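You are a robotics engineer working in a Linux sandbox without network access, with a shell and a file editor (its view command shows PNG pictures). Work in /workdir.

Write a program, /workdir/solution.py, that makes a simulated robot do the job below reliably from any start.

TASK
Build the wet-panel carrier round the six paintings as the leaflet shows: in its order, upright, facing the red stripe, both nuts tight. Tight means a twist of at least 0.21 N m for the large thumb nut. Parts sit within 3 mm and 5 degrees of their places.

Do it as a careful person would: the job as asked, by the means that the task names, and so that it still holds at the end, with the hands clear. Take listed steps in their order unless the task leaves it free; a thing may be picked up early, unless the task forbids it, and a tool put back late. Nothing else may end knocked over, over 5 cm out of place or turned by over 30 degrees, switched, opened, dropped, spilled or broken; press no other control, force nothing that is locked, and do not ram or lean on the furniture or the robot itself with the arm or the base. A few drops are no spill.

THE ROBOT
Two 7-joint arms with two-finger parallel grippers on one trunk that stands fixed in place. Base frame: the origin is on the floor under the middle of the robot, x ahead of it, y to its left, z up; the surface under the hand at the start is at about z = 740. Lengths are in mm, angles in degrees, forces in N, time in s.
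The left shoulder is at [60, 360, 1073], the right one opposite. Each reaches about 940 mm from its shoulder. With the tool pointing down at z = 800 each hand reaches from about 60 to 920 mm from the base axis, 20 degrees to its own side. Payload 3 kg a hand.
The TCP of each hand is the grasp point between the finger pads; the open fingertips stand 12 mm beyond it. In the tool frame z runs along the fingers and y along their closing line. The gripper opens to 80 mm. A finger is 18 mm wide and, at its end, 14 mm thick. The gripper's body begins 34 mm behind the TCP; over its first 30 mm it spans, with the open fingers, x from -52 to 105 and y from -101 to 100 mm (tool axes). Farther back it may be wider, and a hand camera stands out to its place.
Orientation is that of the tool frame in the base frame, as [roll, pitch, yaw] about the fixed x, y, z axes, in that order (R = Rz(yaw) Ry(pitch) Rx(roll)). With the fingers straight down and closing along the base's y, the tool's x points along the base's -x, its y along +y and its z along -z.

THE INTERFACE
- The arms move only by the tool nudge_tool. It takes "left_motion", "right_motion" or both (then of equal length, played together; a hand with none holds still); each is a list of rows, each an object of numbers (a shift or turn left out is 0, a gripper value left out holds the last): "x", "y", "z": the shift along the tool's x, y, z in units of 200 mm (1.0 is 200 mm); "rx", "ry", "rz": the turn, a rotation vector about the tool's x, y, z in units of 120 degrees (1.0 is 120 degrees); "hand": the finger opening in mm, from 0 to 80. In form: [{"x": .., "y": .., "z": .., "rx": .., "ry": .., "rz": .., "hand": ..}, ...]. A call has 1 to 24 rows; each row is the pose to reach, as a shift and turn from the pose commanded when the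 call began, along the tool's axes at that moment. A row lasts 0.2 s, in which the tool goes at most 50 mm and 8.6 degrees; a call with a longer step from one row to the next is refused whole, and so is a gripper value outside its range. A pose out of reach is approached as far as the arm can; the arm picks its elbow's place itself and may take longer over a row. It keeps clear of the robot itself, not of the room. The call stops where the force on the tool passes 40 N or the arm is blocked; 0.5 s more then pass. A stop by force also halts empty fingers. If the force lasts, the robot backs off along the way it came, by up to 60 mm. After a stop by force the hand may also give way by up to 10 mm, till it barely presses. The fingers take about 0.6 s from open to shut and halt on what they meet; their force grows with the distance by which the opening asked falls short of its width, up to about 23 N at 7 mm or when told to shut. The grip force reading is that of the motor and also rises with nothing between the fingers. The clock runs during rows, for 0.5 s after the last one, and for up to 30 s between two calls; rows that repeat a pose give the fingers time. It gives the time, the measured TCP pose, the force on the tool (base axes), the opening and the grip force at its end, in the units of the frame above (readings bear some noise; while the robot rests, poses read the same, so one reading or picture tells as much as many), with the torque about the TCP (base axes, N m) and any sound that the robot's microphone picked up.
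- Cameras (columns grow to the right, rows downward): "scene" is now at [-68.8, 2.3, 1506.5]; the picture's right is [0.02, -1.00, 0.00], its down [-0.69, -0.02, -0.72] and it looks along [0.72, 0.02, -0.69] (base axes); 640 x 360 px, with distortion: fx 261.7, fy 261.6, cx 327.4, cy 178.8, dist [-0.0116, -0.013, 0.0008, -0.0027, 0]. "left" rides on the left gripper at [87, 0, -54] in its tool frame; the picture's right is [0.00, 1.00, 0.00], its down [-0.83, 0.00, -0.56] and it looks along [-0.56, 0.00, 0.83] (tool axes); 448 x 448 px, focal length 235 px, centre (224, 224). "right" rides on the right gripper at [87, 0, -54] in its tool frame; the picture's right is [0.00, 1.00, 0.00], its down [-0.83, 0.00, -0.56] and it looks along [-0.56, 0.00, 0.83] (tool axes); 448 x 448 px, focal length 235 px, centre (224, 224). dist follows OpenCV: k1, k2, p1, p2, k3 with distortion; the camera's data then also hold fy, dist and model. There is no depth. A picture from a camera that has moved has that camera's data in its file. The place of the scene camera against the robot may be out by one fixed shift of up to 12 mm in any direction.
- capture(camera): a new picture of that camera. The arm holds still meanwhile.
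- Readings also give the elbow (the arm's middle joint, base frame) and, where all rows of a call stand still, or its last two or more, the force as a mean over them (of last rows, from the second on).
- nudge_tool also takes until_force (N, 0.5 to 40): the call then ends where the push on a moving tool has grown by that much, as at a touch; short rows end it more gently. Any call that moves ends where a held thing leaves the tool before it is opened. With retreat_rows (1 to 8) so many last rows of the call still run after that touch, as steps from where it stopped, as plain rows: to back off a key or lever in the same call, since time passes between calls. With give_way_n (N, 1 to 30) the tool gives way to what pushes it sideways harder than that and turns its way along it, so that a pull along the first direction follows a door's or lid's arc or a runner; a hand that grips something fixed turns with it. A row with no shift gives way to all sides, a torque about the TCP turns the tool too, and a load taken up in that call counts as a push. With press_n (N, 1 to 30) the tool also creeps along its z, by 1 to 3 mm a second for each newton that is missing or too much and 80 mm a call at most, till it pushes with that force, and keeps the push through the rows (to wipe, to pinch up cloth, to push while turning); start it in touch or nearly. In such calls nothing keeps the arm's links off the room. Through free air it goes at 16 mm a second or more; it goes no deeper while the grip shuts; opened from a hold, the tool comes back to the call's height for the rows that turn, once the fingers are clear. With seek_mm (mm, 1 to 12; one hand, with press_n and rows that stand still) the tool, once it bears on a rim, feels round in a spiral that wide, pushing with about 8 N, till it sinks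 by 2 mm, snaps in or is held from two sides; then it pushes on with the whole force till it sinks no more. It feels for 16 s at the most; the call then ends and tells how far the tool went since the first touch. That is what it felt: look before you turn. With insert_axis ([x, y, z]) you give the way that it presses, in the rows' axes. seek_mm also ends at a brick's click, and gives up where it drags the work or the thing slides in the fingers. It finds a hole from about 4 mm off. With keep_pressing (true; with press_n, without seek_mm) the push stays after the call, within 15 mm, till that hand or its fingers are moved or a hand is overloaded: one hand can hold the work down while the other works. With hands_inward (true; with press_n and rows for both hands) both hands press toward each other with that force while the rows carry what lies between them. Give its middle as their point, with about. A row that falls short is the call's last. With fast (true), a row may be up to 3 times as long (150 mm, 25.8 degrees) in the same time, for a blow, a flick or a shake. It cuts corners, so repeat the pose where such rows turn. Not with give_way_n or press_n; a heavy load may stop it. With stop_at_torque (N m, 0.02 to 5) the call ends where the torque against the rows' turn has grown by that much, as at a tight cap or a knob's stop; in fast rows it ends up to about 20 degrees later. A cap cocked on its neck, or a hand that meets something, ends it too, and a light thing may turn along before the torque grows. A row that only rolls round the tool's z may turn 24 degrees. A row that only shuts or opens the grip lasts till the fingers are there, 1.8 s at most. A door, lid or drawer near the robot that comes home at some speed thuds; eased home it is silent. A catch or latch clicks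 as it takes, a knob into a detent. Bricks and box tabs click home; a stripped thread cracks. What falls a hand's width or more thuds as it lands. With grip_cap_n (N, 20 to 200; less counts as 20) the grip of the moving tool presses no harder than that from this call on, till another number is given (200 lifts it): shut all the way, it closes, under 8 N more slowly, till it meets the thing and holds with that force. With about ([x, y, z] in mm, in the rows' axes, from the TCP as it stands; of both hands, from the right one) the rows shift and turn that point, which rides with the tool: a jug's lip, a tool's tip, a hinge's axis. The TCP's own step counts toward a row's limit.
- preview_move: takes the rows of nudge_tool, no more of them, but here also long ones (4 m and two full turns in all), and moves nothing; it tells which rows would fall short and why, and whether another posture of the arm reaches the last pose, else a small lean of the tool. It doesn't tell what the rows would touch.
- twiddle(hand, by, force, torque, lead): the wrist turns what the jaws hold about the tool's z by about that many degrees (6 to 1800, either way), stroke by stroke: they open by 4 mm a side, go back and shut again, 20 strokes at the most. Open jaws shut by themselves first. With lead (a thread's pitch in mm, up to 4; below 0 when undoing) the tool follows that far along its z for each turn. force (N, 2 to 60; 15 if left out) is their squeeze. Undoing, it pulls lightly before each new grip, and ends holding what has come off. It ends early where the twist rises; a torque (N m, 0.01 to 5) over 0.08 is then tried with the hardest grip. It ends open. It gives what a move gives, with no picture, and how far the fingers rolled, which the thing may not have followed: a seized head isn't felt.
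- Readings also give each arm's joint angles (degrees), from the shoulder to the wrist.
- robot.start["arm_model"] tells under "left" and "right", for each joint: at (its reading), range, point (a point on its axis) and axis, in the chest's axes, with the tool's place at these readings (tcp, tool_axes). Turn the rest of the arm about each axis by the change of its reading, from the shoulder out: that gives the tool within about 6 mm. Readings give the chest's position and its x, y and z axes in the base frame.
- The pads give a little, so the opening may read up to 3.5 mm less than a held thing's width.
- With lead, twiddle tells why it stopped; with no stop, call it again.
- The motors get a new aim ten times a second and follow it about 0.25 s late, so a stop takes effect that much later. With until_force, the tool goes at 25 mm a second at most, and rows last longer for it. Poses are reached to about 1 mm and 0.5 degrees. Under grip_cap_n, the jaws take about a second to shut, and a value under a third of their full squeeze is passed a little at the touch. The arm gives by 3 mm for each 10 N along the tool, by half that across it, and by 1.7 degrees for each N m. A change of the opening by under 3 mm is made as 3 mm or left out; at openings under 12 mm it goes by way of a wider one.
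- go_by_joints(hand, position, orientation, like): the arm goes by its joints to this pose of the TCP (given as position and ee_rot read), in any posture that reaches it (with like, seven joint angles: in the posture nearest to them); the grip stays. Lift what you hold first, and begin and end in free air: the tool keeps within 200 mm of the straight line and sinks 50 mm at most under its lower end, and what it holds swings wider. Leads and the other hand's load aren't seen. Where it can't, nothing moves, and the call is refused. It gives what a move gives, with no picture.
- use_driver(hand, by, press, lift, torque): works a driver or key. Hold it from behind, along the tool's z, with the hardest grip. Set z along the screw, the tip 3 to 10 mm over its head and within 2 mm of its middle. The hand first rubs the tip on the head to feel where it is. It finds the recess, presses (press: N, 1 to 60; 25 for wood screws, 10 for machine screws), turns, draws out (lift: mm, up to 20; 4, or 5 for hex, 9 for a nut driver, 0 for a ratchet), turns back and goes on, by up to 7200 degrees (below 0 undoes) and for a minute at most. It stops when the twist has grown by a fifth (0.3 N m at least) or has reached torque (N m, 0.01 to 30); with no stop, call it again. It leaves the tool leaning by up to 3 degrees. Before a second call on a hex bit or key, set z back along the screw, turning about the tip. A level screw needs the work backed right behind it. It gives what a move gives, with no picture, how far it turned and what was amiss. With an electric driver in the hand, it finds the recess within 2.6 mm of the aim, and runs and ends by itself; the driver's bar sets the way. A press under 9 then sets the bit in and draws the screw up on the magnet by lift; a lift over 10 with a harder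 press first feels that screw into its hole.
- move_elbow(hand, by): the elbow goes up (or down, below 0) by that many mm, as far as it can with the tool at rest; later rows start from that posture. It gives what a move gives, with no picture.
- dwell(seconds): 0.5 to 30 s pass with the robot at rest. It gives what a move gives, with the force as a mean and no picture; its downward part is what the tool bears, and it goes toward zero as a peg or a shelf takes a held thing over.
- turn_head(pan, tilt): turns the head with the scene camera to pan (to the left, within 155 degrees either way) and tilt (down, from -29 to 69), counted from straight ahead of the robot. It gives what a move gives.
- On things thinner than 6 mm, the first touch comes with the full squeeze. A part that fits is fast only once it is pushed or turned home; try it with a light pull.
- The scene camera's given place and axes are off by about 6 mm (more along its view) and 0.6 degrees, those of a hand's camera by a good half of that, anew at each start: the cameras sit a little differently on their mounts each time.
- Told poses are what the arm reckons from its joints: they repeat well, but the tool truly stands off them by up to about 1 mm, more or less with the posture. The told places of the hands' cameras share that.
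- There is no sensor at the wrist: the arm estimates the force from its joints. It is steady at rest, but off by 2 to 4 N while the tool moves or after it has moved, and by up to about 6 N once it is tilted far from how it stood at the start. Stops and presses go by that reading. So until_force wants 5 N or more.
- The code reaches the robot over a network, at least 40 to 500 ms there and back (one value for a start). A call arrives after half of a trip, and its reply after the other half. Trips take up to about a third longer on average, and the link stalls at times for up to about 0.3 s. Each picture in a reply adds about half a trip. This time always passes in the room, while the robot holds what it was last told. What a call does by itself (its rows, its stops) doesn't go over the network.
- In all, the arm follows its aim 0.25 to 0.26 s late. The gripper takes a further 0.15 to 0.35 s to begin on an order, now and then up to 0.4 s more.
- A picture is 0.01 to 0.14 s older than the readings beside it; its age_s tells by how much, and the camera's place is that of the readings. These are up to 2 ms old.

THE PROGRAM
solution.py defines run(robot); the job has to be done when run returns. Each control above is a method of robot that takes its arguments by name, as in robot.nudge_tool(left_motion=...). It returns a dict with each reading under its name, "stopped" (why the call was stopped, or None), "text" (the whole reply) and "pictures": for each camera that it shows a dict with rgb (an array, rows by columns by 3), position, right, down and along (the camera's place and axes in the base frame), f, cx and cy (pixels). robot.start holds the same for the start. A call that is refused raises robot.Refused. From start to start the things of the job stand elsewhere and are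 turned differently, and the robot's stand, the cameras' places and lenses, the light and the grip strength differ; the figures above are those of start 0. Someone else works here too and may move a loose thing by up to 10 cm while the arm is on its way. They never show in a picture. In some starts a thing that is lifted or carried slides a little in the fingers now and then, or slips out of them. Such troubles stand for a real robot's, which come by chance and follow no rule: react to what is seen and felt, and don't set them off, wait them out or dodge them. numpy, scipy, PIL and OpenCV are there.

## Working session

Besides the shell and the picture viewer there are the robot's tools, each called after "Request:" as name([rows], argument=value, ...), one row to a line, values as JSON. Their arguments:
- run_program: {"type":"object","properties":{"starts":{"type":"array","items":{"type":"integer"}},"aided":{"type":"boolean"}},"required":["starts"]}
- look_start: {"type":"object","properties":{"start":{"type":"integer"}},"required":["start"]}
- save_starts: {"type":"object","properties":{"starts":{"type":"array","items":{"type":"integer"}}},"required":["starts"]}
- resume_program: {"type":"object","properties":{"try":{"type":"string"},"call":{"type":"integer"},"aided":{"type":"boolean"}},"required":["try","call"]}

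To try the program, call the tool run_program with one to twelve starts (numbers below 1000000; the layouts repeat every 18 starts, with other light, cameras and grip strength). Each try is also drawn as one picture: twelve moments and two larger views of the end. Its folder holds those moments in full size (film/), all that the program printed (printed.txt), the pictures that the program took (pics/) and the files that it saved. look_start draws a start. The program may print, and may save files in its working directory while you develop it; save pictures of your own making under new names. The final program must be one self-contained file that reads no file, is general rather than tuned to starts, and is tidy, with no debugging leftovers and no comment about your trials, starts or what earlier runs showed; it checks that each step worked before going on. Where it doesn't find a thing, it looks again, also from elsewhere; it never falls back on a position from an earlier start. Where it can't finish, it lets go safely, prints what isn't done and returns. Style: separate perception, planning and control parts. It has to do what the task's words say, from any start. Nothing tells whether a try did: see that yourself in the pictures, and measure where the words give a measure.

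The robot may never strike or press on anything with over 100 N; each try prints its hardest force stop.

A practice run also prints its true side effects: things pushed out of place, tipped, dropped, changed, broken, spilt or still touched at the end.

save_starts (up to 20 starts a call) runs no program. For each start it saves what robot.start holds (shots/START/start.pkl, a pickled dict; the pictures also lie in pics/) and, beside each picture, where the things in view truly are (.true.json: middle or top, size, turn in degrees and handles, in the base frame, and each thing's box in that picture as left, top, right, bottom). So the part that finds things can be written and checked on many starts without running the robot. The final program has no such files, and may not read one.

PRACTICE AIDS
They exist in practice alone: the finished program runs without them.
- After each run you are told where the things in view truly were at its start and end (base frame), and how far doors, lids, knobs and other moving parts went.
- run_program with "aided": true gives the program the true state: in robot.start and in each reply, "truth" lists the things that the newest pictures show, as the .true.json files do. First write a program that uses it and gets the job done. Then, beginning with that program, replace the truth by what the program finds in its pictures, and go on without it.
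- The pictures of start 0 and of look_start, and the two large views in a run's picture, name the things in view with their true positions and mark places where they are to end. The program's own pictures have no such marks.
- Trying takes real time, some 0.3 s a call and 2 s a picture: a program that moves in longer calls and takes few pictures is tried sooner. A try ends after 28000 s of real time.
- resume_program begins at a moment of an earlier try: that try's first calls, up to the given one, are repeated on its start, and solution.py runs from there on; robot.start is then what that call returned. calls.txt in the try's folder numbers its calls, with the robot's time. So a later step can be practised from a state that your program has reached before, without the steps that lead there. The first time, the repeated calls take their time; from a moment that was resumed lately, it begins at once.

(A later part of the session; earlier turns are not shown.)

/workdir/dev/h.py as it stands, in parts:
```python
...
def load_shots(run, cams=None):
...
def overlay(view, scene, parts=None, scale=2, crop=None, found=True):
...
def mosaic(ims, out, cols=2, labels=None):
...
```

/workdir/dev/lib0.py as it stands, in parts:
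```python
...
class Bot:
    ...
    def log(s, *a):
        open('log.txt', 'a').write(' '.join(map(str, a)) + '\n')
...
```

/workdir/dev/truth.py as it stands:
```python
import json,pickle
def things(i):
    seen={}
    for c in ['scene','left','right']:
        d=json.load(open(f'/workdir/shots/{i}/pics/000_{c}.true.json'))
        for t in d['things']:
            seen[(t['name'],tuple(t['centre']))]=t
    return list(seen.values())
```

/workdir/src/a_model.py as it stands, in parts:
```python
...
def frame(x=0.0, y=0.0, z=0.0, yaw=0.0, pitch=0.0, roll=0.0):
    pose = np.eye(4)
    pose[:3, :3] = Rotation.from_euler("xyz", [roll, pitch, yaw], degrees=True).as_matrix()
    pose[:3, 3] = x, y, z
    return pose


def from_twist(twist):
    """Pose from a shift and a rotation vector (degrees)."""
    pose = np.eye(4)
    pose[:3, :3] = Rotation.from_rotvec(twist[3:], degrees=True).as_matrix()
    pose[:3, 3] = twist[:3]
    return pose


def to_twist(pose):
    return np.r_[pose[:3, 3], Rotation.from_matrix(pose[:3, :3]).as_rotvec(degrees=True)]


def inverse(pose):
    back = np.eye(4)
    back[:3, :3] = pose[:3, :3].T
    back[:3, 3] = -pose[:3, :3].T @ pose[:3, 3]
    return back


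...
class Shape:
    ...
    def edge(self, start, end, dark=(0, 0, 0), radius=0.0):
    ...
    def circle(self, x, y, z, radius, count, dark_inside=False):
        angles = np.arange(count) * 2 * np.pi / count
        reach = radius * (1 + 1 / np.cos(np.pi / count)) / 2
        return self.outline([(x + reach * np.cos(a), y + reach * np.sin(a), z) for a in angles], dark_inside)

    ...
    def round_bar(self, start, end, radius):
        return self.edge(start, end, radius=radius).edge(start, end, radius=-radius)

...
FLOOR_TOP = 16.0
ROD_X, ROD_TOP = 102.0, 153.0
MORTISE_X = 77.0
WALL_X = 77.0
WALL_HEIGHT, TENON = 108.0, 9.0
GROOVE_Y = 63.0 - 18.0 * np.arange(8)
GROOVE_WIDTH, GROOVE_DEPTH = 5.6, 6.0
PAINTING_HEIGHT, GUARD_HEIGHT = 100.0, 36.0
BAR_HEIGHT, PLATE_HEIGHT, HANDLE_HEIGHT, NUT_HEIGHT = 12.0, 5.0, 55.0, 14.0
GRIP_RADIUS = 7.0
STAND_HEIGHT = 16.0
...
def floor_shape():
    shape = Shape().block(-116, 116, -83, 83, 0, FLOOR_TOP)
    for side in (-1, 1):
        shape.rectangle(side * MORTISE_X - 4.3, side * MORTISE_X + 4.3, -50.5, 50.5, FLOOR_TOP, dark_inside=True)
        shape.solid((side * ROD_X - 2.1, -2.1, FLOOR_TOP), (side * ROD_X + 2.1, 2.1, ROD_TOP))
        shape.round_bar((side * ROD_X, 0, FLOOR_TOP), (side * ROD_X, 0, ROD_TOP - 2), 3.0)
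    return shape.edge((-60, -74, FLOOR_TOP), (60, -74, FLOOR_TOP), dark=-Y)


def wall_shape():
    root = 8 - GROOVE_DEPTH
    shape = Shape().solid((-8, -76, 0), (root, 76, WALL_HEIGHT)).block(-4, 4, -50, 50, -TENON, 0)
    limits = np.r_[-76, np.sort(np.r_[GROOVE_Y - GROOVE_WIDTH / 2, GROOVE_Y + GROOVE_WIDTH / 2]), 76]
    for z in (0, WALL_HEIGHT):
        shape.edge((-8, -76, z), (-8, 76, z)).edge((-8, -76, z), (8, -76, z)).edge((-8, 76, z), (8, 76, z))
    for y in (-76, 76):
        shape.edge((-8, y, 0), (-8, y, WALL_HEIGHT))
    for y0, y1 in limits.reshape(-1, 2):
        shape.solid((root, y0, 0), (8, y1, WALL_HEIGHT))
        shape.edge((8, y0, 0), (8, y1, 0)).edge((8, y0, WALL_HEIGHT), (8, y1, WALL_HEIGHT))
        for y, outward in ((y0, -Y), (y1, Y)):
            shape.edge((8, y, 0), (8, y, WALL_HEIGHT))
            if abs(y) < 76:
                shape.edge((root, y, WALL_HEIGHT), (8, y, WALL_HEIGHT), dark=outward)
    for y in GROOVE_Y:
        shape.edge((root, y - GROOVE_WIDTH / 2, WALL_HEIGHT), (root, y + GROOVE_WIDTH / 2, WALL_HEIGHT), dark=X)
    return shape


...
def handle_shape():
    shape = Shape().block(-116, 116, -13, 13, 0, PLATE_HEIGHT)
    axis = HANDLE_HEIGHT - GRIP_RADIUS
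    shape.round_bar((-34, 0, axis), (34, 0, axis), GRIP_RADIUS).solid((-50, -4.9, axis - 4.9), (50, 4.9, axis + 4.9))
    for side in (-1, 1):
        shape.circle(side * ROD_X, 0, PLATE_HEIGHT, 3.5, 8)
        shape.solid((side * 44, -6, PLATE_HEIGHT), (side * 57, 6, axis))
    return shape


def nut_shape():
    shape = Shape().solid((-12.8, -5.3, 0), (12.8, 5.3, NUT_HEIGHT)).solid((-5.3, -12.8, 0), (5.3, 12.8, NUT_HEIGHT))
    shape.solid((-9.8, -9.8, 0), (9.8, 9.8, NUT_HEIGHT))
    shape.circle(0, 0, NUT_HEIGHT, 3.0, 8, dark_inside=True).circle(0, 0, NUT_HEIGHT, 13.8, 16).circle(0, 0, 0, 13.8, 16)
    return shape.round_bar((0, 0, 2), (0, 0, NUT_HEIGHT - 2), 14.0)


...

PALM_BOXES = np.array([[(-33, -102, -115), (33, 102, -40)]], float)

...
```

View /workdir/start0/pics/000_scene.png

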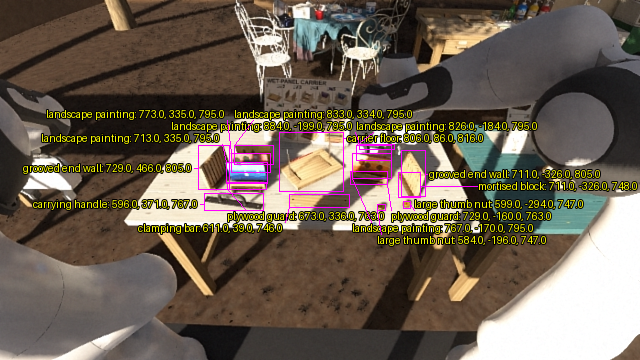

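```bash
cd /workdir; python -c "
import sys; sys.path.insert(0,'dev')
from truth import things
for t in things(3): print(t)
"; ls runs runs/009_start3 runs/009_start3/pics; cat dev/t2.py
```

```text
{'name': 'carrier floor', 'centre': [631.0, 11.0, 816.0], 'size': [232.0, 166.0, 153.0], 'yaw': 9.0, 'tilt': 0, 'foot_top_z': [740.0, 893.0], 'box': [318, 110, 448, 324]}
{'name': 'grooved end wall', 'centre': [589.0, 406.0, 805.0], 'size': [16.0, 152.0, 117.0], 'yaw': -77.0, 'tilt': 0, 'foot_top_z': [747.0, 864.0]}
{'name': 'plywood guard', 'centre': [553.0, 224.0, 763.0], 'size': [150.0, 4.0, 36.0], 'yaw': -81.0, 'tilt': 0, 'foot_top_z': [745.0, 781.0]}
{'name': 'grooved end wall', 'centre': [513.0, -439.0, 805.0], 'size': [16.0, 152.0, 117.0], 'yaw': 66.0, 'tilt': 0, 'foot_top_z': [747.0, 864.0], 'box': [0, 43, 62, 216]}
{'name': 'plywood guard', 'centre': [567.0, -238.0, 763.0], 'size': [150.0, 4.0, 36.0], 'yaw': -81.0, 'tilt': 0, 'foot_top_z': [745.0, 781.0], 'box': [160, 150, 276, 179]}
{'name': 'landscape painting', 'centre': [666.0, -222.0, 795.0], 'size': [150.0, 4.0, 100.0], 'yaw': -81.0, 'tilt': 0, 'foot_top_z': [745.0, 845.0], 'box': [173, 217, 288, 268]}
{'name': 'landscape painting', 'centre': [593.0, 230.0, 795.0], 'size': [150.0, 4.0, 100.0], 'yaw': -81.0, 'tilt': 0, 'foot_top_z': [745.0, 845.0]}
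{'name': 'landscape painting', 'centre': [725.0, -213.0, 795.0], 'size': [150.0, 4.0, 100.0], 'yaw': -81.0, 'tilt': 0, 'foot_top_z': [745.0, 845.0], 'box': [185, 256, 288, 297]}
{'name': 'landscape painting', 'centre': [712.0, 248.0, 795.0], 'size': [150.0, 4.0, 100.0], 'yaw': -81.0, 'tilt': 0, 'foot_top_z': [745.0, 845.0]}
{'name': 'landscape painting', 'centre': [607.0, -232.0, 795.0], 'size': [150.0, 4.0, 100.0], 'yaw': -81.0, 'tilt': 0, 'foot_top_z': [745.0, 845.0], 'box': [159, 177, 288, 232]}
{'name': 'landscape painting', 'centre': [652.0, 239.0, 795.0], 'size': [150.0, 4.0, 100.0], 'yaw': -81.0, 'tilt': 0, 'foot_top_z': [745.0, 845.0]}
{'name': 'clamping bar', 'centre': [433.0, -4.0, 746.0], 'size': [232.0, 48.0, 12.0], 'yaw': -92.0, 'tilt': 0, 'foot_top_z': [740.0, 752.0], 'box': [317, 2, 448, 64]}
{'name': 'carrying handle', 'centre': [471.0, 300.0, 767.0], 'size': [232.0, 26.0, 55.0], 'yaw': 88.0, 'tilt': 0, 'foot_top_z': [740.0, 795.0]}
{'name': 'large thumb nut', 'centre': [508.0, -143.0, 747.0], 'size': [28.0, 28.0, 14.0], 'yaw': 0.0, 'tilt': 0, 'foot_top_z': [740.0, 754.0], 'box': [280, 100, 304, 126]}
{'name': 'large thumb nut', 'centre': [629.0, -510.0, 747.0], 'size': [28.0, 28.0, 14.0], 'yaw': 38.0, 'tilt': 0, 'foot_top_z': [740.0, 754.0], 'box': [29, 191, 53, 210]}
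{'name': 'slotted drying block', 'centre': [633.0, 236.0, 750.0], 'size': [120.0, 190.0, 20.0], 'yaw': -81.0, 'tilt': 0, 'foot_top_z': [740.0, 760.0]}
runs:
002_start1
003_start0
004_start16
006_start16
007_start0
008_start3
009_start3
010_start8

runs/009_start3:
calls.txt
film
film.png
pics
printed.txt
shots.pkl
solution.py

runs/009_start3/pics:
000_left.json
000_left.png
000_right.json
000_right.png
000_scene.json
000_scene.png
007_scene.json
007_scene.png
009_left.json
009_left.png
011_left.json
011_left.png
014_left.json
014_left.png
016_left.json
016_left.png
018_left.json
018_left.png
021_left.json
021_left.png
025_right.json
025_right.png
027_right.json
027_right.png
029_right.json
029_right.png
032_right.json
032_right.png
034_right.json
034_right.png
036_right.json
036_right.png
from h import *
S=pickle.load(open('../runs/009_start3/shots.pkl','rb'))
for tag,cam,rep in S[1:]:
    print(cam,desc(inverse(tool_from(rep['readings'],cam))@camera_pose(rep['pictures'][cam])))
V,cams=load_shots('../runs/006_start16')
P,c,vp=pickle.load(open('../tmp/fit16.pkl','rb'))
sc=[Part(k,p) for k,p in P]; cams['right'].pose=c
for v,p in zip(V,vp): v.pose=p
use=[V[i] for i in (0,1,2,3,4,7,8,9,10,11,12,13)]
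F=sc[0]; sx=lambda L: np.sign(L[:,:1])*X; sy=lambda L: np.sign(L[:,1:2])*Y
near=lambda a,b,t=0.05: abs(a-b)<t
fv=V[10:14]
edge_report(fv,sc,F,lambda L: near(abs(L[:,0]),116)&near(L[:,2],16),sx,label='floor end')
edge_report(fv,sc,F,lambda L: near(abs(L[:,1]),83)&near(L[:,2],16),sy,label='floor side')
edge_report(fv,sc,F,lambda L: near(abs(L[:,0]),81.3),sx,label='mortise outer 81.3')
edge_report(fv,sc,F,lambda L: near(abs(L[:,0]),72.7),sx,label='mortise inner 72.7')
edge_report(fv,sc,F,lambda L: near(abs(L[:,1]),50.5),sy,label='mortise end 50.5')
edge_report(fv,sc,F,lambda L: near(L[:,1],-74),Y,label='stripe -74')
edge_report(fv[:3],sc,F,lambda L: (L[:,2]>18)&(abs(L[:,0])>103),sx,label='rod outer')
edge_report(fv[:3],sc,F,lambda L: (L[:,2]>18)&(abs(L[:,0])<101),sx,label='rod inner')
W=sc[5]; wv=V[:5]
edge_report(wv,sc,W,lambda L: near(L[:,0],-8),X,label='wall back')
edge_report(wv,sc,W,lambda L: near(L[:,0],8)&near(L[:,2],108),X,label='wall front')
edge_report(wv[:2],sc,W,lambda L: near(L[:,0],2),X,label='groove root 2')
edge_report(wv,sc,W,lambda L: near(abs(L[:,1]),76),sy,label='wall end')
for nm,m in (('top',lambda L:near(L[:,2],108)),('face',lambda L:(L[:,2]<107)&(L[:,2]>1))):
  edge_report(wv,sc,W,lambda L: m(L)&(abs(L[:,1:2]-(GROOVE_Y+2.8))<.05).any(1),Y,label='groove + '+nm)
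  edge_report(wv,sc,W,lambda L: m(L)&(abs(L[:,1:2]-(GROOVE_Y-2.8))<.05).any(1),Y,label='groove - '+nm)
B=sc[15]
hole=lambda L: (abs(L[:,1])<5)&(abs(abs(L[:,0])-102)<5)
edge_report([V[7]],sc,B,lambda L: hole(L)&(abs(L[:,0])>102),sx,label='hole outer')
edge_report([V[7]],sc,B,lambda L: hole(L)&(abs(L[:,0])<102),sx,label='hole inner')
edge_report([V[7]],sc,B,hole,sy,label='hole side')
edge_report([V[7]],sc,B,lambda L: near(abs(L[:,0]),116),sx,label='bar end')
edge_report([V[7]],sc,B,lambda L: near(abs(L[:,1]),24),sy,label='bar side')
Pn=sc[13]
edge_report([V[9]],sc,Pn,lambda L: near(L[:,2],100),sy,label='painting thick')
H=sc[16]; lv=V[14:16]
search(lv,sc,H,(6,6,0,0,0,2),(1,1,1,1,1,.5)); refine(lv,sc,{H:(3,3,0,0,0,2),cams['left']:(3,3,3,.3,.3,.3)})
print(desc(H.pose),to_twist(cams['left'].pose))
edge_report(lv,sc,H,lambda L: hole(L)&(abs(L[:,0])>102),sx,label='hole outer')
edge_report(lv,sc,H,lambda L: hole(L)&(abs(L[:,0])<102),sx,label='hole inner')
edge_report(lv,sc,H,hole,sy,label='hole side')
edge_report(lv,sc,H,lambda L: L[:,2]>30,sy,label='grip radius')
edge_report(lv[1:],sc,H,lambda L: near(L[:,2],5)&~hole(L),Z,label='plate top')
edge_report(lv[1:],sc,H,lambda L: near(L[:,2],0),Z,label='plate bottom')
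ims=[overlay(V[15],sc,[H],4,(50,170,400,300)),overlay(V[6],sc,[sc[17],sc[18]],4,(100,70,450,270)), overlay(V[1],sc,[],4,(50,230,400,420))]
mosaic(ims,'../tmp/a.png',1)
```

```bash
cd /workdir/dev; cat > t4.py <<'E'
from h import *
V,cams=load_shots('../runs/006_start16')
ims=[overlay(v,[],[],1) for v in V]
mosaic(ims[:16],'../tmp/a.png',4,labels=[f'{i} {v.tag}' for i,v in enumerate(V)])
print(len(V))
E
python t4.py; cat ../runs/009_start3/solution.py | tail -22
```

```text
16
    def look(s, h, target, dist, yaw, elev, tag=''):
        """camera looks at target from distance, heading yaw, elev degrees below level"""
        R = down(yaw, 56 - elev)
        along = R @ np.array([-0.56, 0, 0.83]); along /= np.linalg.norm(along)
        c = np.array(target, float) - dist * along
        s.move(h, c - R @ np.array([87, 0, -54.]), R)
        return s.shot(h, tag)
def run(robot):
    b = Bot(robot)
    rec = []
    def shot(cam, tag):
        r = b.shot(cam, tag); r['readings'] = {k: v for k, v in b.last.items() if k not in ('pictures', 'truth', 'text')}
    for h, s in (('left', 1), ('right', -1)):
        p, R = b.pose(h); b.move(h, [p[0], p[1], max(p[2], 1080)])
        b.move(h, [330, 620 * s, 1100], down(0))
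    b.last = robot.turn_head(pan=0, tilt=45)
    shot('scene', 'scene')
    for h, s in (('left', 1), ('right', -1)):
        for x, y, z, yaw, pitch in ((480, 520, 1100, -10, -10), (620, 420, 1100, 0, -20), (600, 330, 1080, -70, -10), (620, 130, 1100, -30, -20), (470, 130, 1100, 0, -10), (600, 130, 1080, 60, -10)):
            b.move(h, [x, y * s + 50, z], down(yaw * s, pitch)); shot(h, 'survey')
        b.move(h, [330, 620 * s, 1100], down(0))
    b.save()
```

View /workdir/tmp/a.png

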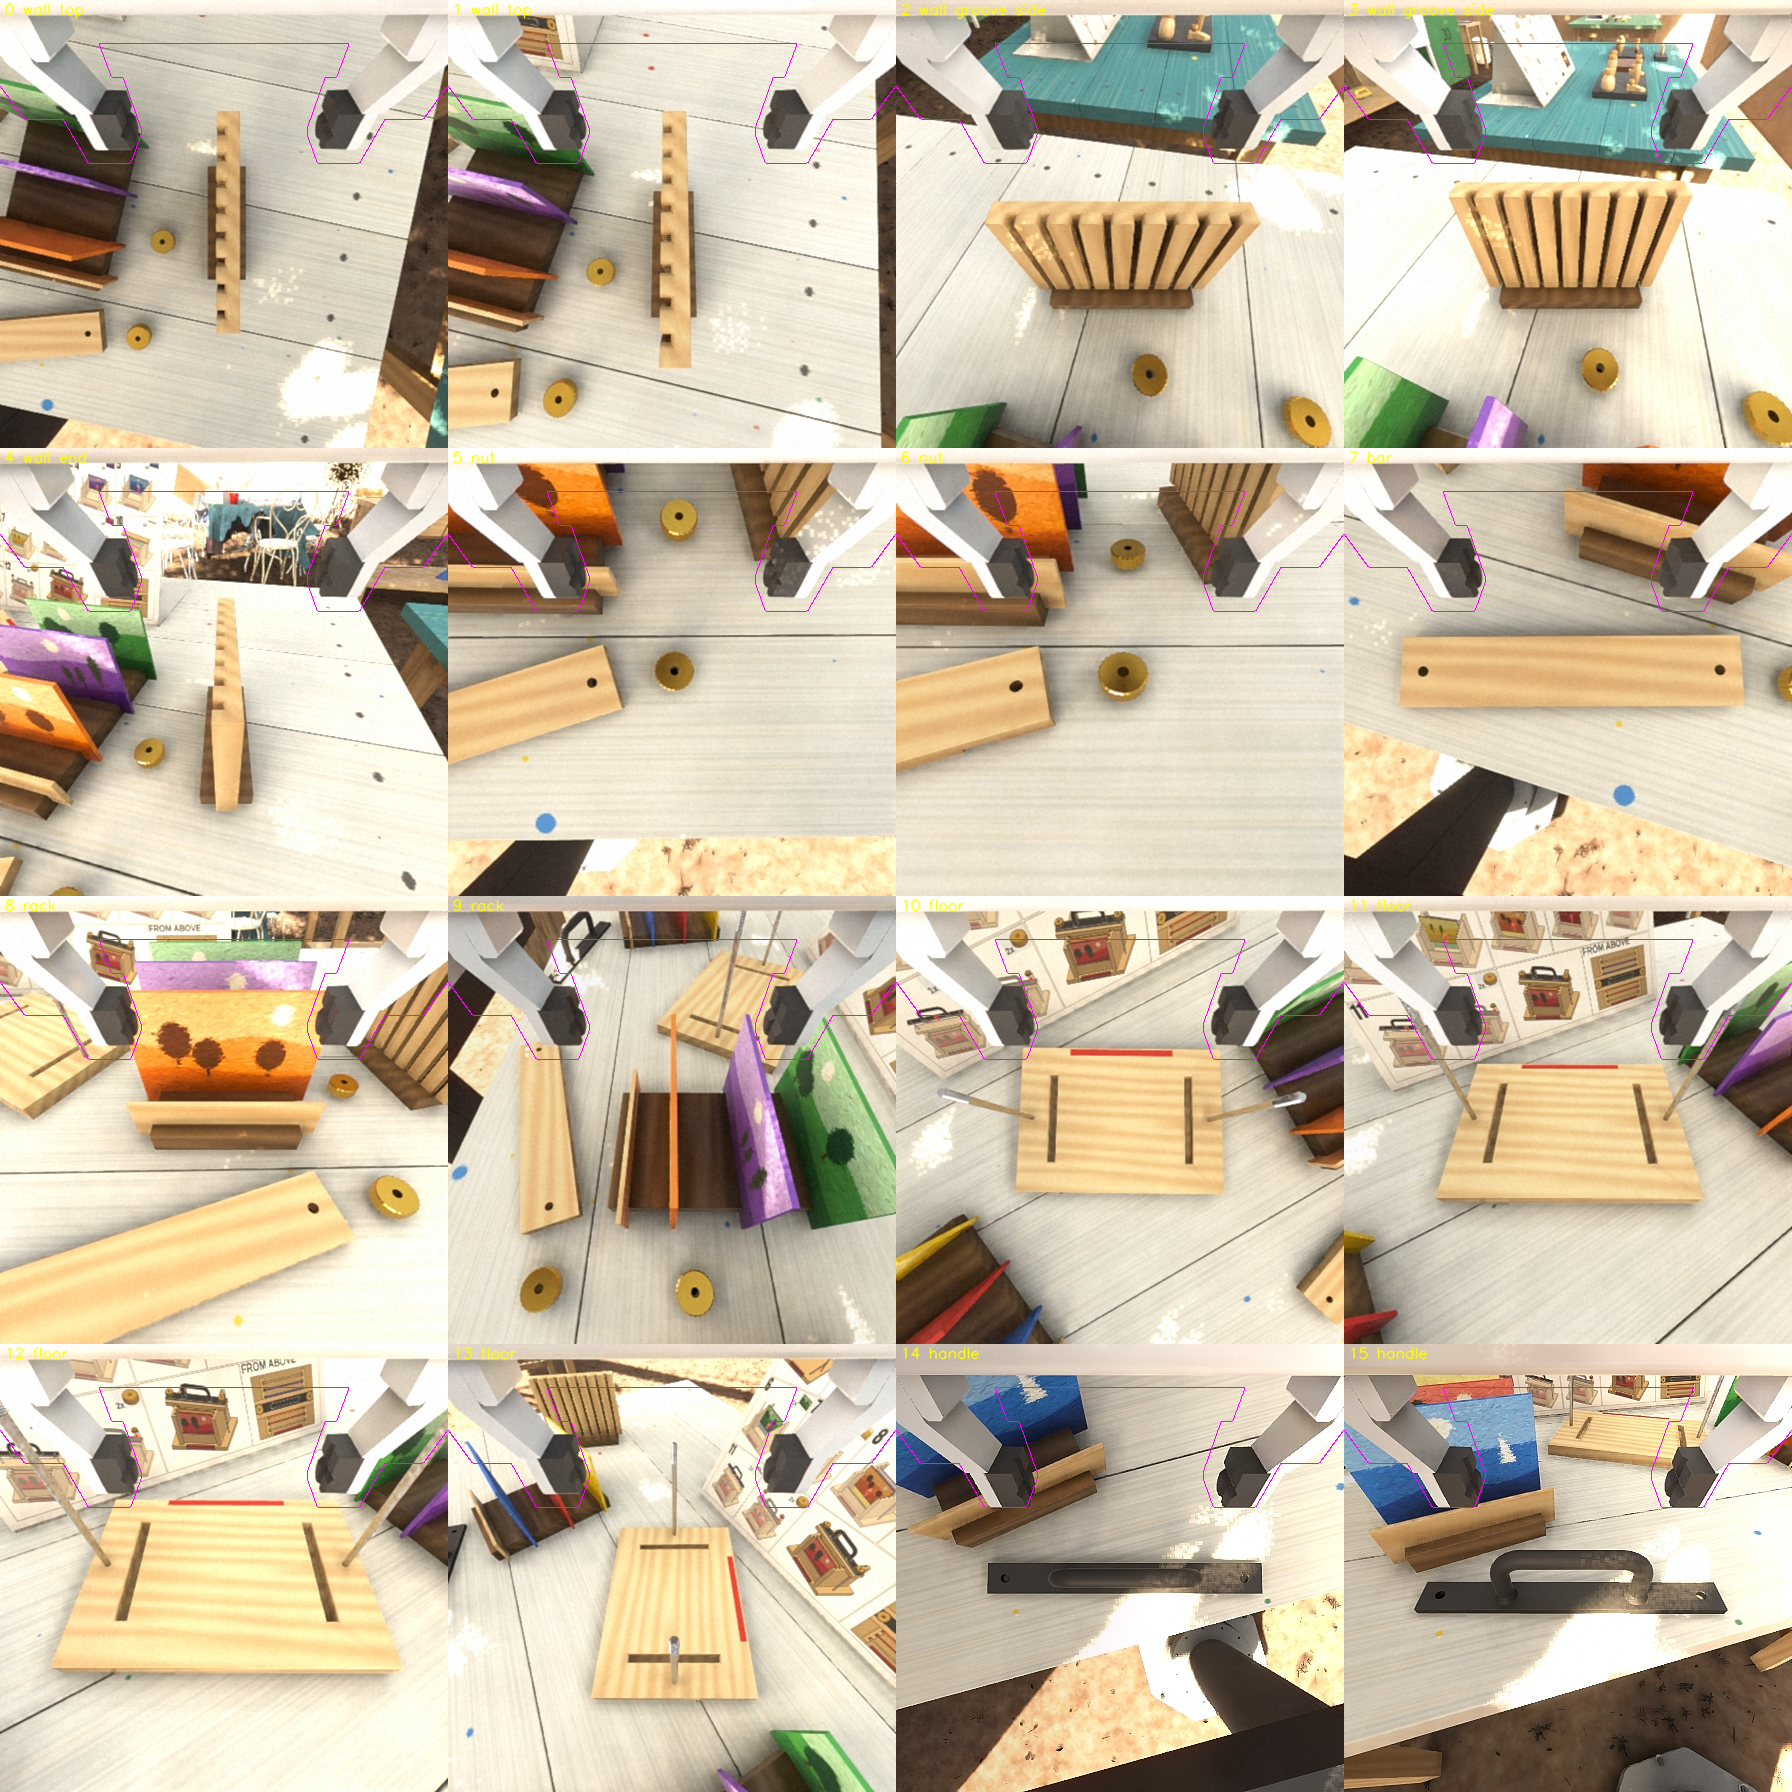

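```bash
cd /workdir; tail -32 runs/008_start3/solution.py; head -c 9000 runs/008_start3/printed.txt; ls runs/008_start3
```

```text
        """camera looks at target from distance, heading yaw, elev degrees below level"""
        R = down(yaw, 56 - elev)
        along = R @ np.array([-0.56, 0, 0.83]); along /= np.linalg.norm(along)
        c = np.array(target, float) - dist * along
        s.move(h, c - R @ np.array([87, 0, -54.]), R)
        return s.shot(h, tag)
def run(robot):
    b = Bot(robot)
    rng = np.random.default_rng(0)
    b.move('right', [450, -500, 1100], down(0))
    b.move('left', [600.3, 150.4, 1000.2], down(33.3))
    b.last = robot.nudge_tool(left_motion=[{'y': 0.}] * 3)
    log = []
    def go(rows, **kw):
        b.last = robot.nudge_tool(left_motion=rows, **kw)
        log.append((rows, kw, b.last['left_position'], b.last['left_ee_rot'], b.last['left_joint angles']))
    go([{'y': 0.}])
    for i in range(30): go([{'y': 0.2 / 200}])
    for i in range(20): go([{'y': -0.2 / 200}])
    for i in range(15): go([{'z': 0.3 / 200}])
    for i in range(15): go([{'rx': 0.1 / 120}])
    for i in range(15): go([{'rx': -0.1 / 120}])
    for i in range(40):
        d = rng.uniform(-4, 4, 3) / 200
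        go([dict(x=d[0], y=d[1], z=d[2])])
    for i in range(20):
        d = rng.uniform(-4, 4, 3) / 200
        go([dict(x=d[0], y=d[1], z=d[2])] * 4)
    for i in range(20):
        d = rng.uniform(-2, 2, 3) / 200
        go([dict(x=d[0], y=d[1], z=d[2])], until_force=10)
    pickle.dump(log, open('log.pkl', 'wb'))
move right [ 450 -500 1100] -> [ 449.  -500.1 1099.8] rot err 0.10 F [-0.6, 1.4, -0.2] gap 80.0 q [-4.5, -25.5, -13.8, 139.7, -6.4, 65.3, -14.3] None [] t 2.1
move left [ 600.3  150.4 1000.2] -> [600.5 150.7 999.7] rot err 0.22 F [-2.8, 1.6, -1.3] gap 80.0 q [11.9, 9.9, 9.6, 117.0, -2.0, 53.3, 56.0] None [] t 3.7
calls.txt
film
film.png
log.pkl
pics
printed.txt
solution.py
```

```bash
cd /workdir/dev; cat > t5.py <<'E'
from h import *
L=pickle.load(open('../runs/008_start3/log.pkl','rb'))
aim=frame(600.3,150.4,1000.2,0); 
T0=frame(*L[0][2],*L[0][3][::-1]); aim=T0.copy()
for i,(rows,kw,p,r,q) in enumerate(L):
    w=rows[-1]; tw=np.array([w.get(k,0)*200 for k in 'xyz']+[w.get(k,0)*120 for k in ('rx','ry','rz')],float)
    aim=aim@from_twist(tw); T=frame(*p,*r[::-1])
    if i<36 or 66<i<82 or 96<i<116 or 136<i<146 or i>165: print(i,len(rows),tw,to_twist(inverse(aim)@T),q)
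E
python t5.py
```

```text
0 1 [0. 0. 0. 0. 0. 0.] [0. 0. 0. 0. 0. 0.] [11.8, 9.8, 9.6, 117.2, -1.9, 53.1, 55.7]
1 1 [0.  0.2 0.  0.  0.  0. ] [ 0.  -0.2  0.   0.   0.   0. ] [11.8, 9.8, 9.6, 117.2, -1.9, 53.1, 55.7]
2 1 [0.  0.2 0.  0.  0.  0. ] [ 0.  -0.4  0.   0.   0.   0. ] [11.8, 9.8, 9.6, 117.2, -1.9, 53.1, 55.7]
3 1 [0.  0.2 0.  0.  0.  0. ] [ 0.  -0.6  0.   0.   0.   0. ] [11.8, 9.8, 9.6, 117.2, -1.9, 53.1, 55.7]
4 1 [0.  0.2 0.  0.  0.  0. ] [-0.  -0.8  0.   0.   0.   0. ] [11.8, 9.8, 9.6, 117.2, -1.9, 53.1, 55.7]
5 1 [0.  0.2 0.  0.  0.  0. ] [ 0.04 -0.14 -0.6  -0.   -0.   -0.1 ] [11.8, 9.6, 9.6, 117.4, -1.9, 53.1, 55.6]
6 1 [0.  0.2 0.  0.  0.  0. ] [ 0.34 -0.62 -0.8   0.    0.    0.  ] [11.8, 9.6, 9.6, 117.3, -1.9, 53.2, 55.7]
7 1 [0.  0.2 0.  0.  0.  0. ] [ 0.34 -0.82 -0.8   0.    0.    0.  ] [11.8, 9.6, 9.6, 117.3, -1.9, 53.2, 55.7]
8 1 [0.  0.2 0.  0.  0.  0. ] [ 0.34 -1.02 -0.8   0.    0.    0.  ] [11.8, 9.6, 9.6, 117.3, -1.9, 53.2, 55.7]
9 1 [0.  0.2 0.  0.  0.  0. ] [-0.37 -0.13 -0.9   0.    0.    0.  ] [11.7, 9.5, 9.6, 117.4, -1.8, 53.2, 55.5]
10 1 [0.  0.2 0.  0.  0.  0. ] [-0.37 -0.33 -0.9   0.    0.    0.  ] [11.7, 9.5, 9.6, 117.4, -1.9, 53.2, 55.5]
11 1 [0.  0.2 0.  0.  0.  0. ] [ 0.32 -0.32 -0.7   0.    0.    0.  ] [11.7, 9.5, 9.6, 117.5, -1.8, 53.1, 55.5]
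12 1 [0.  0.2 0.  0.  0.  0. ] [ 0.27 -0.43 -0.7   0.    0.    0.  ] [11.7, 9.5, 9.6, 117.5, -1.8, 53.1, 55.5]
13 1 [0.  0.2 0.  0.  0.  0. ] [ 0.27 -0.63 -0.7   0.    0.    0.  ] [11.7, 9.5, 9.6, 117.5, -1.8, 53.1, 55.5]
14 1 [0.  0.2 0.  0.  0.  0. ] [ 0.27 -0.83 -0.7   0.    0.    0.  ] [11.7, 9.5, 9.6, 117.5, -1.8, 53.1, 55.5]
15 1 [0.  0.2 0.  0.  0.  0. ] [ 0.33 -0.04 -0.81 -0.   -0.   -0.1 ] [11.7, 9.3, 9.6, 117.7, -1.8, 53.0, 55.5]
16 1 [0.  0.2 0.  0.  0.  0. ] [ 0.58 -0.43 -0.7   0.    0.    0.  ] [11.7, 9.4, 9.6, 117.7, -1.8, 53.0, 55.5]
17 1 [0.  0.2 0.  0.  0.  0. ] [ 0.58 -0.63 -0.7   0.    0.    0.  ] [11.7, 9.4, 9.6, 117.7, -1.8, 53.0, 55.5]
18 1 [0.  0.2 0.  0.  0.  0. ] [-0.3  -0.21 -0.41  0.    0.    0.  ] [11.6, 9.3, 9.6, 117.8, -1.8, 53.0, 55.4]
19 1 [0.  0.2 0.  0.  0.  0. ] [-0.3  -0.41 -0.61  0.    0.    0.  ] [11.6, 9.3, 9.6, 117.8, -1.8, 53.0, 55.4]
20 1 [0.  0.2 0.  0.  0.  0. ] [-0.3  -0.61 -0.51  0.    0.    0.  ] [11.6, 9.3, 9.6, 117.8, -1.8, 53.0, 55.4]
21 1 [0.  0.2 0.  0.  0.  0. ] [-0.3  -0.81 -0.51  0.    0.    0.  ] [11.6, 9.3, 9.6, 117.8, -1.8, 53.0, 55.4]
22 1 [0.  0.2 0.  0.  0.  0. ] [ 0.7  -0.36 -0.41  0.    0.    0.  ] [11.7, 9.1, 9.6, 118.0, -1.8, 52.9, 55.4]
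23 1 [0.  0.2 0.  0.  0.  0. ] [ 0.62 -0.61 -0.51  0.    0.    0.  ] [11.7, 9.1, 9.6, 118.0, -1.8, 53.0, 55.4]
24 1 [0.  0.2 0.  0.  0.  0. ] [-0.01 -0.03 -0.71  0.    0.    0.  ] [11.6, 9.1, 9.5, 118.1, -1.7, 52.9, 55.3]
25 1 [0.  0.2 0.  0.  0.  0. ] [ 0.04 -0.31 -0.81  0.    0.    0.  ] [11.6, 9.1, 9.5, 118.0, -1.7, 52.9, 55.3]
26 1 [0.  0.2 0.  0.  0.  0. ] [ 0.04 -0.51 -0.71  0.    0.    0.  ] [11.6, 9.1, 9.5, 118.0, -1.7, 52.9, 55.3]
27 1 [0.  0.2 0.  0.  0.  0. ] [ 0.04 -0.71 -0.81  0.    0.    0.  ] [11.6, 9.1, 9.5, 118.0, -1.8, 52.9, 55.3]
28 1 [0.  0.2 0.  0.  0.  0. ] [ 0.04 -0.91 -0.81  0.    0.    0.  ] [11.6, 9.1, 9.5, 118.0, -1.7, 52.9, 55.3]
29 1 [0.  0.2 0.  0.  0.  0. ] [ 0.04 -1.11 -0.81  0.    0.    0.  ] [11.6, 9.1, 9.5, 118.0, -1.7, 52.9, 55.3]
30 1 [0.  0.2 0.  0.  0.  0. ] [ 0.1  -0.32 -0.41 -0.   -0.   -0.1 ] [11.6, 8.9, 9.5, 118.3, -1.7, 52.8, 55.3]
31 1 [ 0.  -0.2  0.   0.   0.   0. ] [ 0.3  -0.23 -0.21  0.    0.    0.  ] [11.6, 9.0, 9.5, 118.2, -1.7, 52.9, 55.3]
32 1 [ 0.  -0.2  0.   0.   0.   0. ] [ 0.3  -0.03 -0.21  0.    0.    0.  ] [11.6, 9.0, 9.5, 118.2, -1.7, 52.9, 55.3]
33 1 [ 0.  -0.2  0.   0.   0.   0. ] [ 0.3   0.17 -0.21  0.    0.    0.  ] [11.6, 9.0, 9.5, 118.2, -1.7, 52.9, 55.3]
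34 1 [ 0.  -0.2  0.   0.   0.   0. ] [ 0.3   0.37 -0.21  0.    0.    0.  ] [11.6, 9.0, 9.5, 118.2, -1.7, 52.9, 55.3]
35 1 [ 0.  -0.2  0.   0.   0.   0. ] [ 0.07 -0.18 -0.51  0.    0.    0.  ] [11.6, 9.1, 9.5, 118.1, -1.8, 52.9, 55.3]
67 1 [0.  0.  0.  0.1 0.  0. ] [ 0.4  -0.42 -1.3  -0.2   0.    0.  ] [11.8, 9.8, 9.6, 117.7, -1.9, 52.6, 55.6]
68 1 [0.  0.  0.  0.1 0.  0. ] [ 0.4  -0.42 -1.3  -0.3   0.    0.  ] [11.8, 9.8, 9.6, 117.7, -1.9, 52.6, 55.6]
69 1 [0.  0.  0.  0.1 0.  0. ] [ 0.4  -0.43 -1.3  -0.4   0.    0.  ] [11.8, 9.8, 9.6, 117.7, -1.9, 52.6, 55.6]
70 1 [0.  0.  0.  0.1 0.  0. ] [ 0.4  -0.43 -1.3  -0.5   0.    0.  ] [11.8, 9.8, 9.6, 117.7, -1.9, 52.6, 55.6]
71 1 [0.  0.  0.  0.1 0.  0. ] [ 0.48 -0.73 -0.49 -0.1  -0.1   0.  ] [11.7, 9.6, 9.6, 118.1, -1.7, 51.8, 55.4]
72 1 [0.  0.  0.  0.1 0.  0. ] [ 0.65 -0.62 -0.29 -0.2  -0.1   0.  ] [11.7, 9.7, 9.6, 118.1, -1.7, 51.9, 55.4]
73 1 [0.  0.  0.  0.1 0.  0. ] [ 0.65 -0.62 -0.39 -0.3  -0.1   0.  ] [11.7, 9.7, 9.6, 118.1, -1.7, 51.9, 55.4]
74 1 [0.  0.  0.  0.1 0.  0. ] [ 0.65 -0.62 -0.39 -0.4  -0.1   0.  ] [11.7, 9.7, 9.6, 118.1, -1.7, 51.9, 55.4]
75 1 [0.  0.  0.  0.1 0.  0. ] [ 0.59 -0.53 -0.29 -0.1   0.2  -0.  ] [11.5, 9.6, 9.7, 118.3, -1.1, 51.6, 55.0]
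76 1 [0.  0.  0.  0.1 0.  0. ] [ 0.51 -0.59 -0.39 -0.2   0.2  -0.  ] [11.5, 9.6, 9.7, 118.3, -1.1, 51.6, 54.9]
77 1 [0.  0.  0.  0.1 0.  0. ] [ 0.51 -0.59 -0.29 -0.3   0.2  -0.  ] [11.5, 9.6, 9.7, 118.3, -1.1, 51.6, 54.9]
78 1 [0.  0.  0.  0.1 0.  0. ] [ 0.51 -0.59 -0.29 -0.1  -0.2   0.  ] [11.6, 9.3, 9.6, 118.7, -1.3, 50.9, 55.1]
79 1 [0.  0.  0.  0.1 0.  0. ] [ 0.68 -0.48 -0.29 -0.2  -0.2   0.  ] [11.6, 9.3, 9.6, 118.7, -1.3, 50.9, 55.1]
80 1 [0.  0.  0.  0.1 0.  0. ] [ 0.68 -0.48 -0.29 -0.3  -0.2   0.01] [11.6, 9.4, 9.6, 118.7, -1.3, 50.9, 55.1]
81 1 [ 0.   0.   0.  -0.1  0.   0. ] [ 0.68 -0.48 -0.29 -0.2  -0.2   0.  ] [11.6, 9.4, 9.6, 118.7, -1.3, 50.9, 55.1]
97 1 [-3.87  2.51  3.3   0.    0.    0.  ] [ 0.29 -0.7  -0.73  0.1  -0.    0.  ] [11.6, 10.0, 9.5, 117.5, -1.9, 52.6, 55.3]
98 1 [0.85 1.84 0.35 0.   0.   0.  ] [-0.12 -0.09 -0.79  0.   -0.    0.  ] [11.6, 9.6, 9.4, 118.0, -1.9, 52.4, 55.2]
99 1 [ 3.48  2.53 -3.98  0.    0.    0.  ] [ 0.19 -0.03 -0.71  0.   -0.    0.  ] [11.6, 8.6, 9.5, 118.7, -1.7, 52.7, 55.3]
100 1 [ 2.86 -3.73  1.84  0.    0.    0.  ] [ 0.29 -0.45 -0.04  0.   -0.   -0.1 ] [11.9, 9.1, 9.7, 118.4, -1.8, 52.5, 55.9]
101 1 [-2.59  2.91  0.33  0.    0.    0.  ] [ 0.67 -0.14 -0.58  0.1  -0.    0.  ] [11.7, 8.9, 9.6, 118.8, -1.7, 52.4, 55.4]
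102 1 [-1.6  -0.62 -3.77  0.    0.    0.  ] [ 0.93 -0.05 -0.51  0.   -0.    0.  ] [11.6, 8.8, 9.5, 118.2, -1.7, 53.0, 55.3]
103 1 [-3.01  1.36  1.18  0.    0.    0.  ] [ 0.7  -0.3  -0.49  0.   -0.    0.  ] [11.5, 9.1, 9.4, 118.1, -1.7, 52.9, 55.0]
104 1 [ 0.92 -0.93  3.98  0.    0.    0.  ] [ 0.19 -0.53 -0.86  0.1  -0.    0.  ] [11.5, 9.4, 9.4, 118.2, -1.8, 52.4, 55.1]
105 1 [3.85 1.48 1.2  0.   0.   0.  ] [-0.29 -0.41 -0.67  0.1  -0.    0.  ] [11.6, 9.0, 9.5, 119.0, -1.8, 52.0, 55.3]
106 1 [ 1.51 -0.89 -2.92  0.    0.    0.  ] [ 0.22 -0.24 -1.15  0.1  -0.    0.  ] [11.8, 8.6, 9.6, 118.9, -1.7, 52.4, 55.5]
107 1 [ 1.77  0.2  -1.52  0.    0.    0.  ] [ 0.06  0.02 -0.63  0.   -0.    0.  ] [11.8, 8.4, 9.6, 119.1, -1.7, 52.5, 55.6]
108 1 [-0.11  3.12  3.47  0.    0.    0.  ] [ 0.28 -0.51 -0.81  0.1  -0.    0.  ] [11.7, 8.3, 9.6, 119.8, -1.6, 51.9, 55.4]
109 1 [-1.14  0.57 -1.43  0.    0.    0.  ] [ 0.62 -0.06 -0.58  0.   -0.    0.  ] [11.6, 8.1, 9.5, 119.8, -1.6, 52.1, 55.2]
110 1 [ 0.75 -1.3  -0.87  0.    0.    0.  ] [ 0.25  0.29 -0.81  0.   -0.    0.  ] [11.7, 8.1, 9.6, 119.7, -1.6, 52.2, 55.3]
111 1 [ 3.12 -2.18  0.99  0.    0.    0.  ] [ 0.29  0.01 -0.7   0.   -0.    0.  ] [11.9, 8.2, 9.7, 119.7, -1.7, 52.1, 55.8]
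112 1 [-3.33  2.66  2.3   0.    0.    0.  ] [ 1.04 -0.16 -0.5   0.   -0.    0.  ] [11.7, 8.4, 9.5, 119.9, -1.6, 51.8, 55.4]
113 1 [-2.09  3.01 -3.53  0.    0.    0.  ] [ 0.57  0.17 -1.17  0.1  -0.    0.  ] [11.4, 7.8, 9.4, 119.9, -1.5, 52.2, 54.9]
114 1 [-1.31 -2.8  -0.4   0.    0.    0.  ] [ 0.05 -0.26 -0.97  0.1  -0.   -0.1 ] [11.5, 8.4, 9.4, 119.2, -1.6, 52.4, 55.0]
115 1 [ 2.37 -2.15 -3.58  0.    0.    0.  ] [ 0.55  0.43 -0.48  0.   -0.    0.  ] [11.7, 8.1, 9.5, 119.0, -1.6, 52.9, 55.3]
137 4 [ 0.5  -1.93 -2.07  0.    0.    0.  ] [-0.02 -0.19 -0.79  0.1  -0.    0.  ] [10.8, 6.5, 8.9, 123.2, -1.2, 50.2, 53.6]
138 4 [ 3.1  -2.19 -3.    0.    0.    0.  ] [ 0.41 -0.47 -0.48  0.   -0.    0.  ] [11.1, 6.3, 9.1, 123.1, -1.2, 50.6, 54.0]
139 4 [-1.69  0.69  0.43  0.    0.    0.  ] [ 0.06 -0.23 -0.82  0.   -0.    0.  ] [10.9, 6.4, 9.0, 123.0, -1.2, 50.6, 53.8]
140 4 [ 2.48  0.48 -1.69  0.    0.    0.  ] [ 0.3  -0.49 -1.23  0.   -0.    0.  ] [11.0, 5.9, 9.1, 123.3, -1.1, 50.8, 54.0]
141 4 [-0.7   2.54  1.01  0.    0.    0.  ] [ 0.8  -0.54 -1.14  0.   -0.    0.  ] [10.9, 5.7, 9.0, 123.7, -1.0, 50.6, 53.8]
142 4 [ 3.67 -1.04  0.42  0.    0.    0.  ] [ 0.84 -0.05 -0.96  0.   -0.    0.  ] [11.1, 5.5, 9.2, 124.1, -1.0, 50.4, 54.1]
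143 4 [ 0.75  2.79 -2.84  0.    0.    0.  ] [ 0.63 -0.21 -1.03  0.   -0.    0.  ] [11.0, 4.9, 9.1, 124.4, -0.9, 50.6, 53.9]
144 4 [-0.75  3.28 -3.66  0.    0.    0.  ] [ 0.6  -0.66 -1.18  0.   -0.    0.  ] [10.9, 4.3, 9.0, 124.6, -0.7, 51.1, 53.5]
145 4 [ 2.58 -0.68  2.64  0.    0.    0.  ] [ 0.32 -0.39 -1.02  0.   -0.    0.  ] [11.0, 4.3, 9.1, 125.0, -0.8, 50.6, 53.8]
166 1 [-1.29 -0.45 -1.75  0.    0.    0.  ] [ 0.24  0.06 -1.11  0.   -0.    0.  ] [11.5, 4.1, 9.5, 126.1, -0.8, 49.8, 54.8]
167 1 [ 0.9  -1.65 -0.42  0.    0.    0.  ] [ 0.57  0.   -0.59  0.   -0.    0.  ] [11.6, 4.2, 9.6, 125.9, -0.8, 49.8, 55.0]
168 1 [ 1.49 -0.11  1.65  0.    0.    0.  ] [ 0.32 -0.14 -1.14  0.   -0.    0.  ] [11.7, 4.2, 9.7, 126.1, -0.8, 49.6, 55.1]
169 1 [ 1.06  1.66 -1.49  0.    0.    0.  ] [ 1.13 -0.46 -0.75  0.1  -0.    0.  ] [11.7, 3.8, 9.7, 126.5, -0.7, 49.7, 55.1]
170 1 [-1.71 -1.72  1.48  0.    0.    0.  ] [ 1.21 -0.28 -1.33  0.   -0.    0.  ] [11.7, 4.2, 9.7, 126.1, -0.8, 49.6, 55.1]
171 1 [ 0.54 -0.01 -1.35  0.    0.    0.  ] [ 0.46  0.06 -0.98  0.   -0.    0.  ] [11.7, 4.1, 9.7, 126.1, -0.8, 49.8, 55.1]
172 1 [ 0.69 -0.73  0.84  0.    0.    0.  ] [ 0.14 -0.15 -0.92  0.   -0.    0.  ] [11.8, 4.3, 9.7, 126.0, -0.8, 49.6, 55.2]
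173 1 [-0.16  0.03  1.16  0.    0.    0.  ] [ 0.47 -0.07 -0.98  0.   -0.    0.  ] [11.8, 4.3, 9.7, 126.1, -0.8, 49.5, 55.2]
174 1 [-1.63  0.32 -1.21  0.    0.    0.  ] [ 0.74 -0.32 -0.77  0.   -0.    0.  ] [11.7, 4.4, 9.7, 125.9, -0.8, 49.7, 55.1]
175 1 [ 1.23 -0.04  1.95  0.    0.    0.  ] [ 1.06 -0.45 -0.52  0.   -0.    0.  ] [11.8, 4.4, 9.7, 126.2, -0.9, 49.4, 55.3]
```

```bash
cd /workdir; python - <<'E'
import re
s=open('src/a_model.py').read()
s=s.replace("ROD_X, ROD_TOP = 102.0, 153.0\nMORTISE_X = 77.0\nWALL_X = 77.0","ROD_X, ROD_TOP = 101.0, 153.0\nWALL_X = 77.6")
s=s.replace("side * MORTISE_X - 4.3, side * MORTISE_X + 4.3, -50.5, 50.5","side * WALL_X - 4.35, side * WALL_X + 4.35, -50.3, 50.3")
s=s.replace("GROOVE_WIDTH, GROOVE_DEPTH = 5.6, 6.0","GROOVE_WIDTH, GROOVE_MOUTH, GROOVE_DEPTH = 4.9, 6.2, 6.0")
s=s.replace("""                shape.edge((root, y, WALL_HEIGHT), (8, y, WALL_HEIGHT), dark=outward)""","""                lip = y - outward[1] * (GROOVE_MOUTH - GROOVE_WIDTH) / 2
                shape.edge((root, lip, WALL_HEIGHT), (8, lip, WALL_HEIGHT), dark=outward)""")
s=s.replace("55.0, 14.0\nGRIP_RADIUS = 7.0","55.0, 14.0\nGRIP_RADIUS, GRIP_HEIGHT = 6.2, 46.5")
s=s.replace("axis = HANDLE_HEIGHT - GRIP_RADIUS","axis = GRIP_HEIGHT")
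s=s.replace(".circle(0, 0, 0, 13.8, 16)\n    return shape.round_bar((0, 0, 2), (0, 0, NUT_HEIGHT - 2), 14.0)",".circle(0, 0, 4, 13.8, 16)\n    return shape.round_bar((0, 0, 5), (0, 0, NUT_HEIGHT - 1), 14.0)")
s=s.replace("PALM_BOXES = np.array([[(-33, -102, -115), (33, 102, -40)]], float)","""# Palm (lower and upper), wrist, camera and the camera's strut.
PALM_BOXES = np.array([[(-21, -102, -60), (21, 102, -34)], [(-28, -102, -104), (28, 102, -60)],
                       [(-48, -66, -215), (48, 66, -104)], [(74, -16, -86), (113, 16, -46)],
                       [(25, -8, -102), (90, 8, -62)]], float)""")
open('src/a_model.py','w').write(s)
E
python - <<'E'
import pickle
s=pickle.load(open('/workdir/shots/3/start.pkl','rb'))
print(s.keys()); print(s['arm_model']['left']); print(s['text'][:1500])
E
sed -n 1,12p runs/009_start3/calls.txt | cut -c1-300
```

```text
dict_keys(['stopped', 'text', 't', 'left_position', 'left_ee_rot', 'left_contact_force', 'left_moment', 'left_finger_gap', 'left_gripper_force', 'left_joint angles', 'left_elbow', 'right_position', 'right_ee_rot', 'right_contact_force', 'right_moment', 'right_finger_gap', 'right_gripper_force', 'right_joint angles', 'right_elbow', 'chest position', 'chest axes', 'head pan, tilt', 'pictures', 'arm_model'])
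{'at': [7.78, -5.87, 6.47, 136.4, 0.88, 49.47, 13.66], 'range': [[-164.0, 164.0], [-99.0, 99.0], [-164.0, 164.0], [6.0, 174.0], [-164.0, 164.0], [-33.0, 179.0], [-209.0, 119.0]], 'point': [[60.0, 360.0, 0.0], [60.0, 360.0, 0.0], [28.0, 364.4, 314.3], [107.5, 344.1, 322.7], [442.8, 261.4, 135.7], [442.8, 261.4, 135.7], [528.3, 240.6, 28.6]], 'axis': [[0.0, 0.0, -1.0], [0.1354, 0.9908, 0.0], [0.1014, -0.0139, -0.9948], [0.2456, 0.9693, 0.0115], [-0.7382, 0.1793, 0.6503], [0.236, 0.9718, -0.0001], [0.0005, 0.0, 1.0]], 'slides': [False, False, False, False, False, False, False], 'tcp': [528.2, 240.6, -71.4], 'tool_axes': [[-1.0, -0.0002, 0.0005], [-0.0001, 1.0, 0.0], [-0.0005, 0.0, -1.0]]}
t: 0.0
left_position: [528.3, 240.5, 1001.6]
left_ee_rot: [-180.0, 0.0, -180.0]
left_contact_force: [0.0, 0.0, 0.0]
left_moment: [0.0, 0.0, 0.0]
left_finger_gap: 80.0
left_gripper_force: 0.2
left_joint angles: [7.8, -5.9, 6.5, 136.4, 0.9, 49.5, 13.7]
left_elbow: [108.3, 344.0, 1396.0]
right_position: [538.7, -231.0, 1017.9]
right_ee_rot: [180.0, 0.0, -180.0]
right_contact_force: [0.0, 0.0, 0.0]
right_moment: [0.0, 0.0, 0.0]
right_finger_gap: 80.0
right_gripper_force: 0.1
right_joint angles: [9.8, -5.2, 5.3, 132.9, 0.6, 52.2, 14.6]
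right_elbow: [111.0, -343.9, 1395.2]
chest position: [-0.1, 0.0, 1073.0]
chest axes: [[1.0, -0.0002, 0.0], [0.0002, 1.0, 0.0], [0.0, 0.0, 1.0]]
head pan, tilt: [-1.3, 46.5]
1 1.0 s nudge_tool
2 3.7 s nudge_tool
3 4.7 s nudge_tool
4 8.0 s nudge_tool
5 9.1 s turn_head
6 9.2 s capture
7 10.6 s nudge_tool
8 10.7 s capture
9 12.8 s nudge_tool
10 12.9 s capture
11 16.1 s nudge_tool
12 16.2 s capture
```

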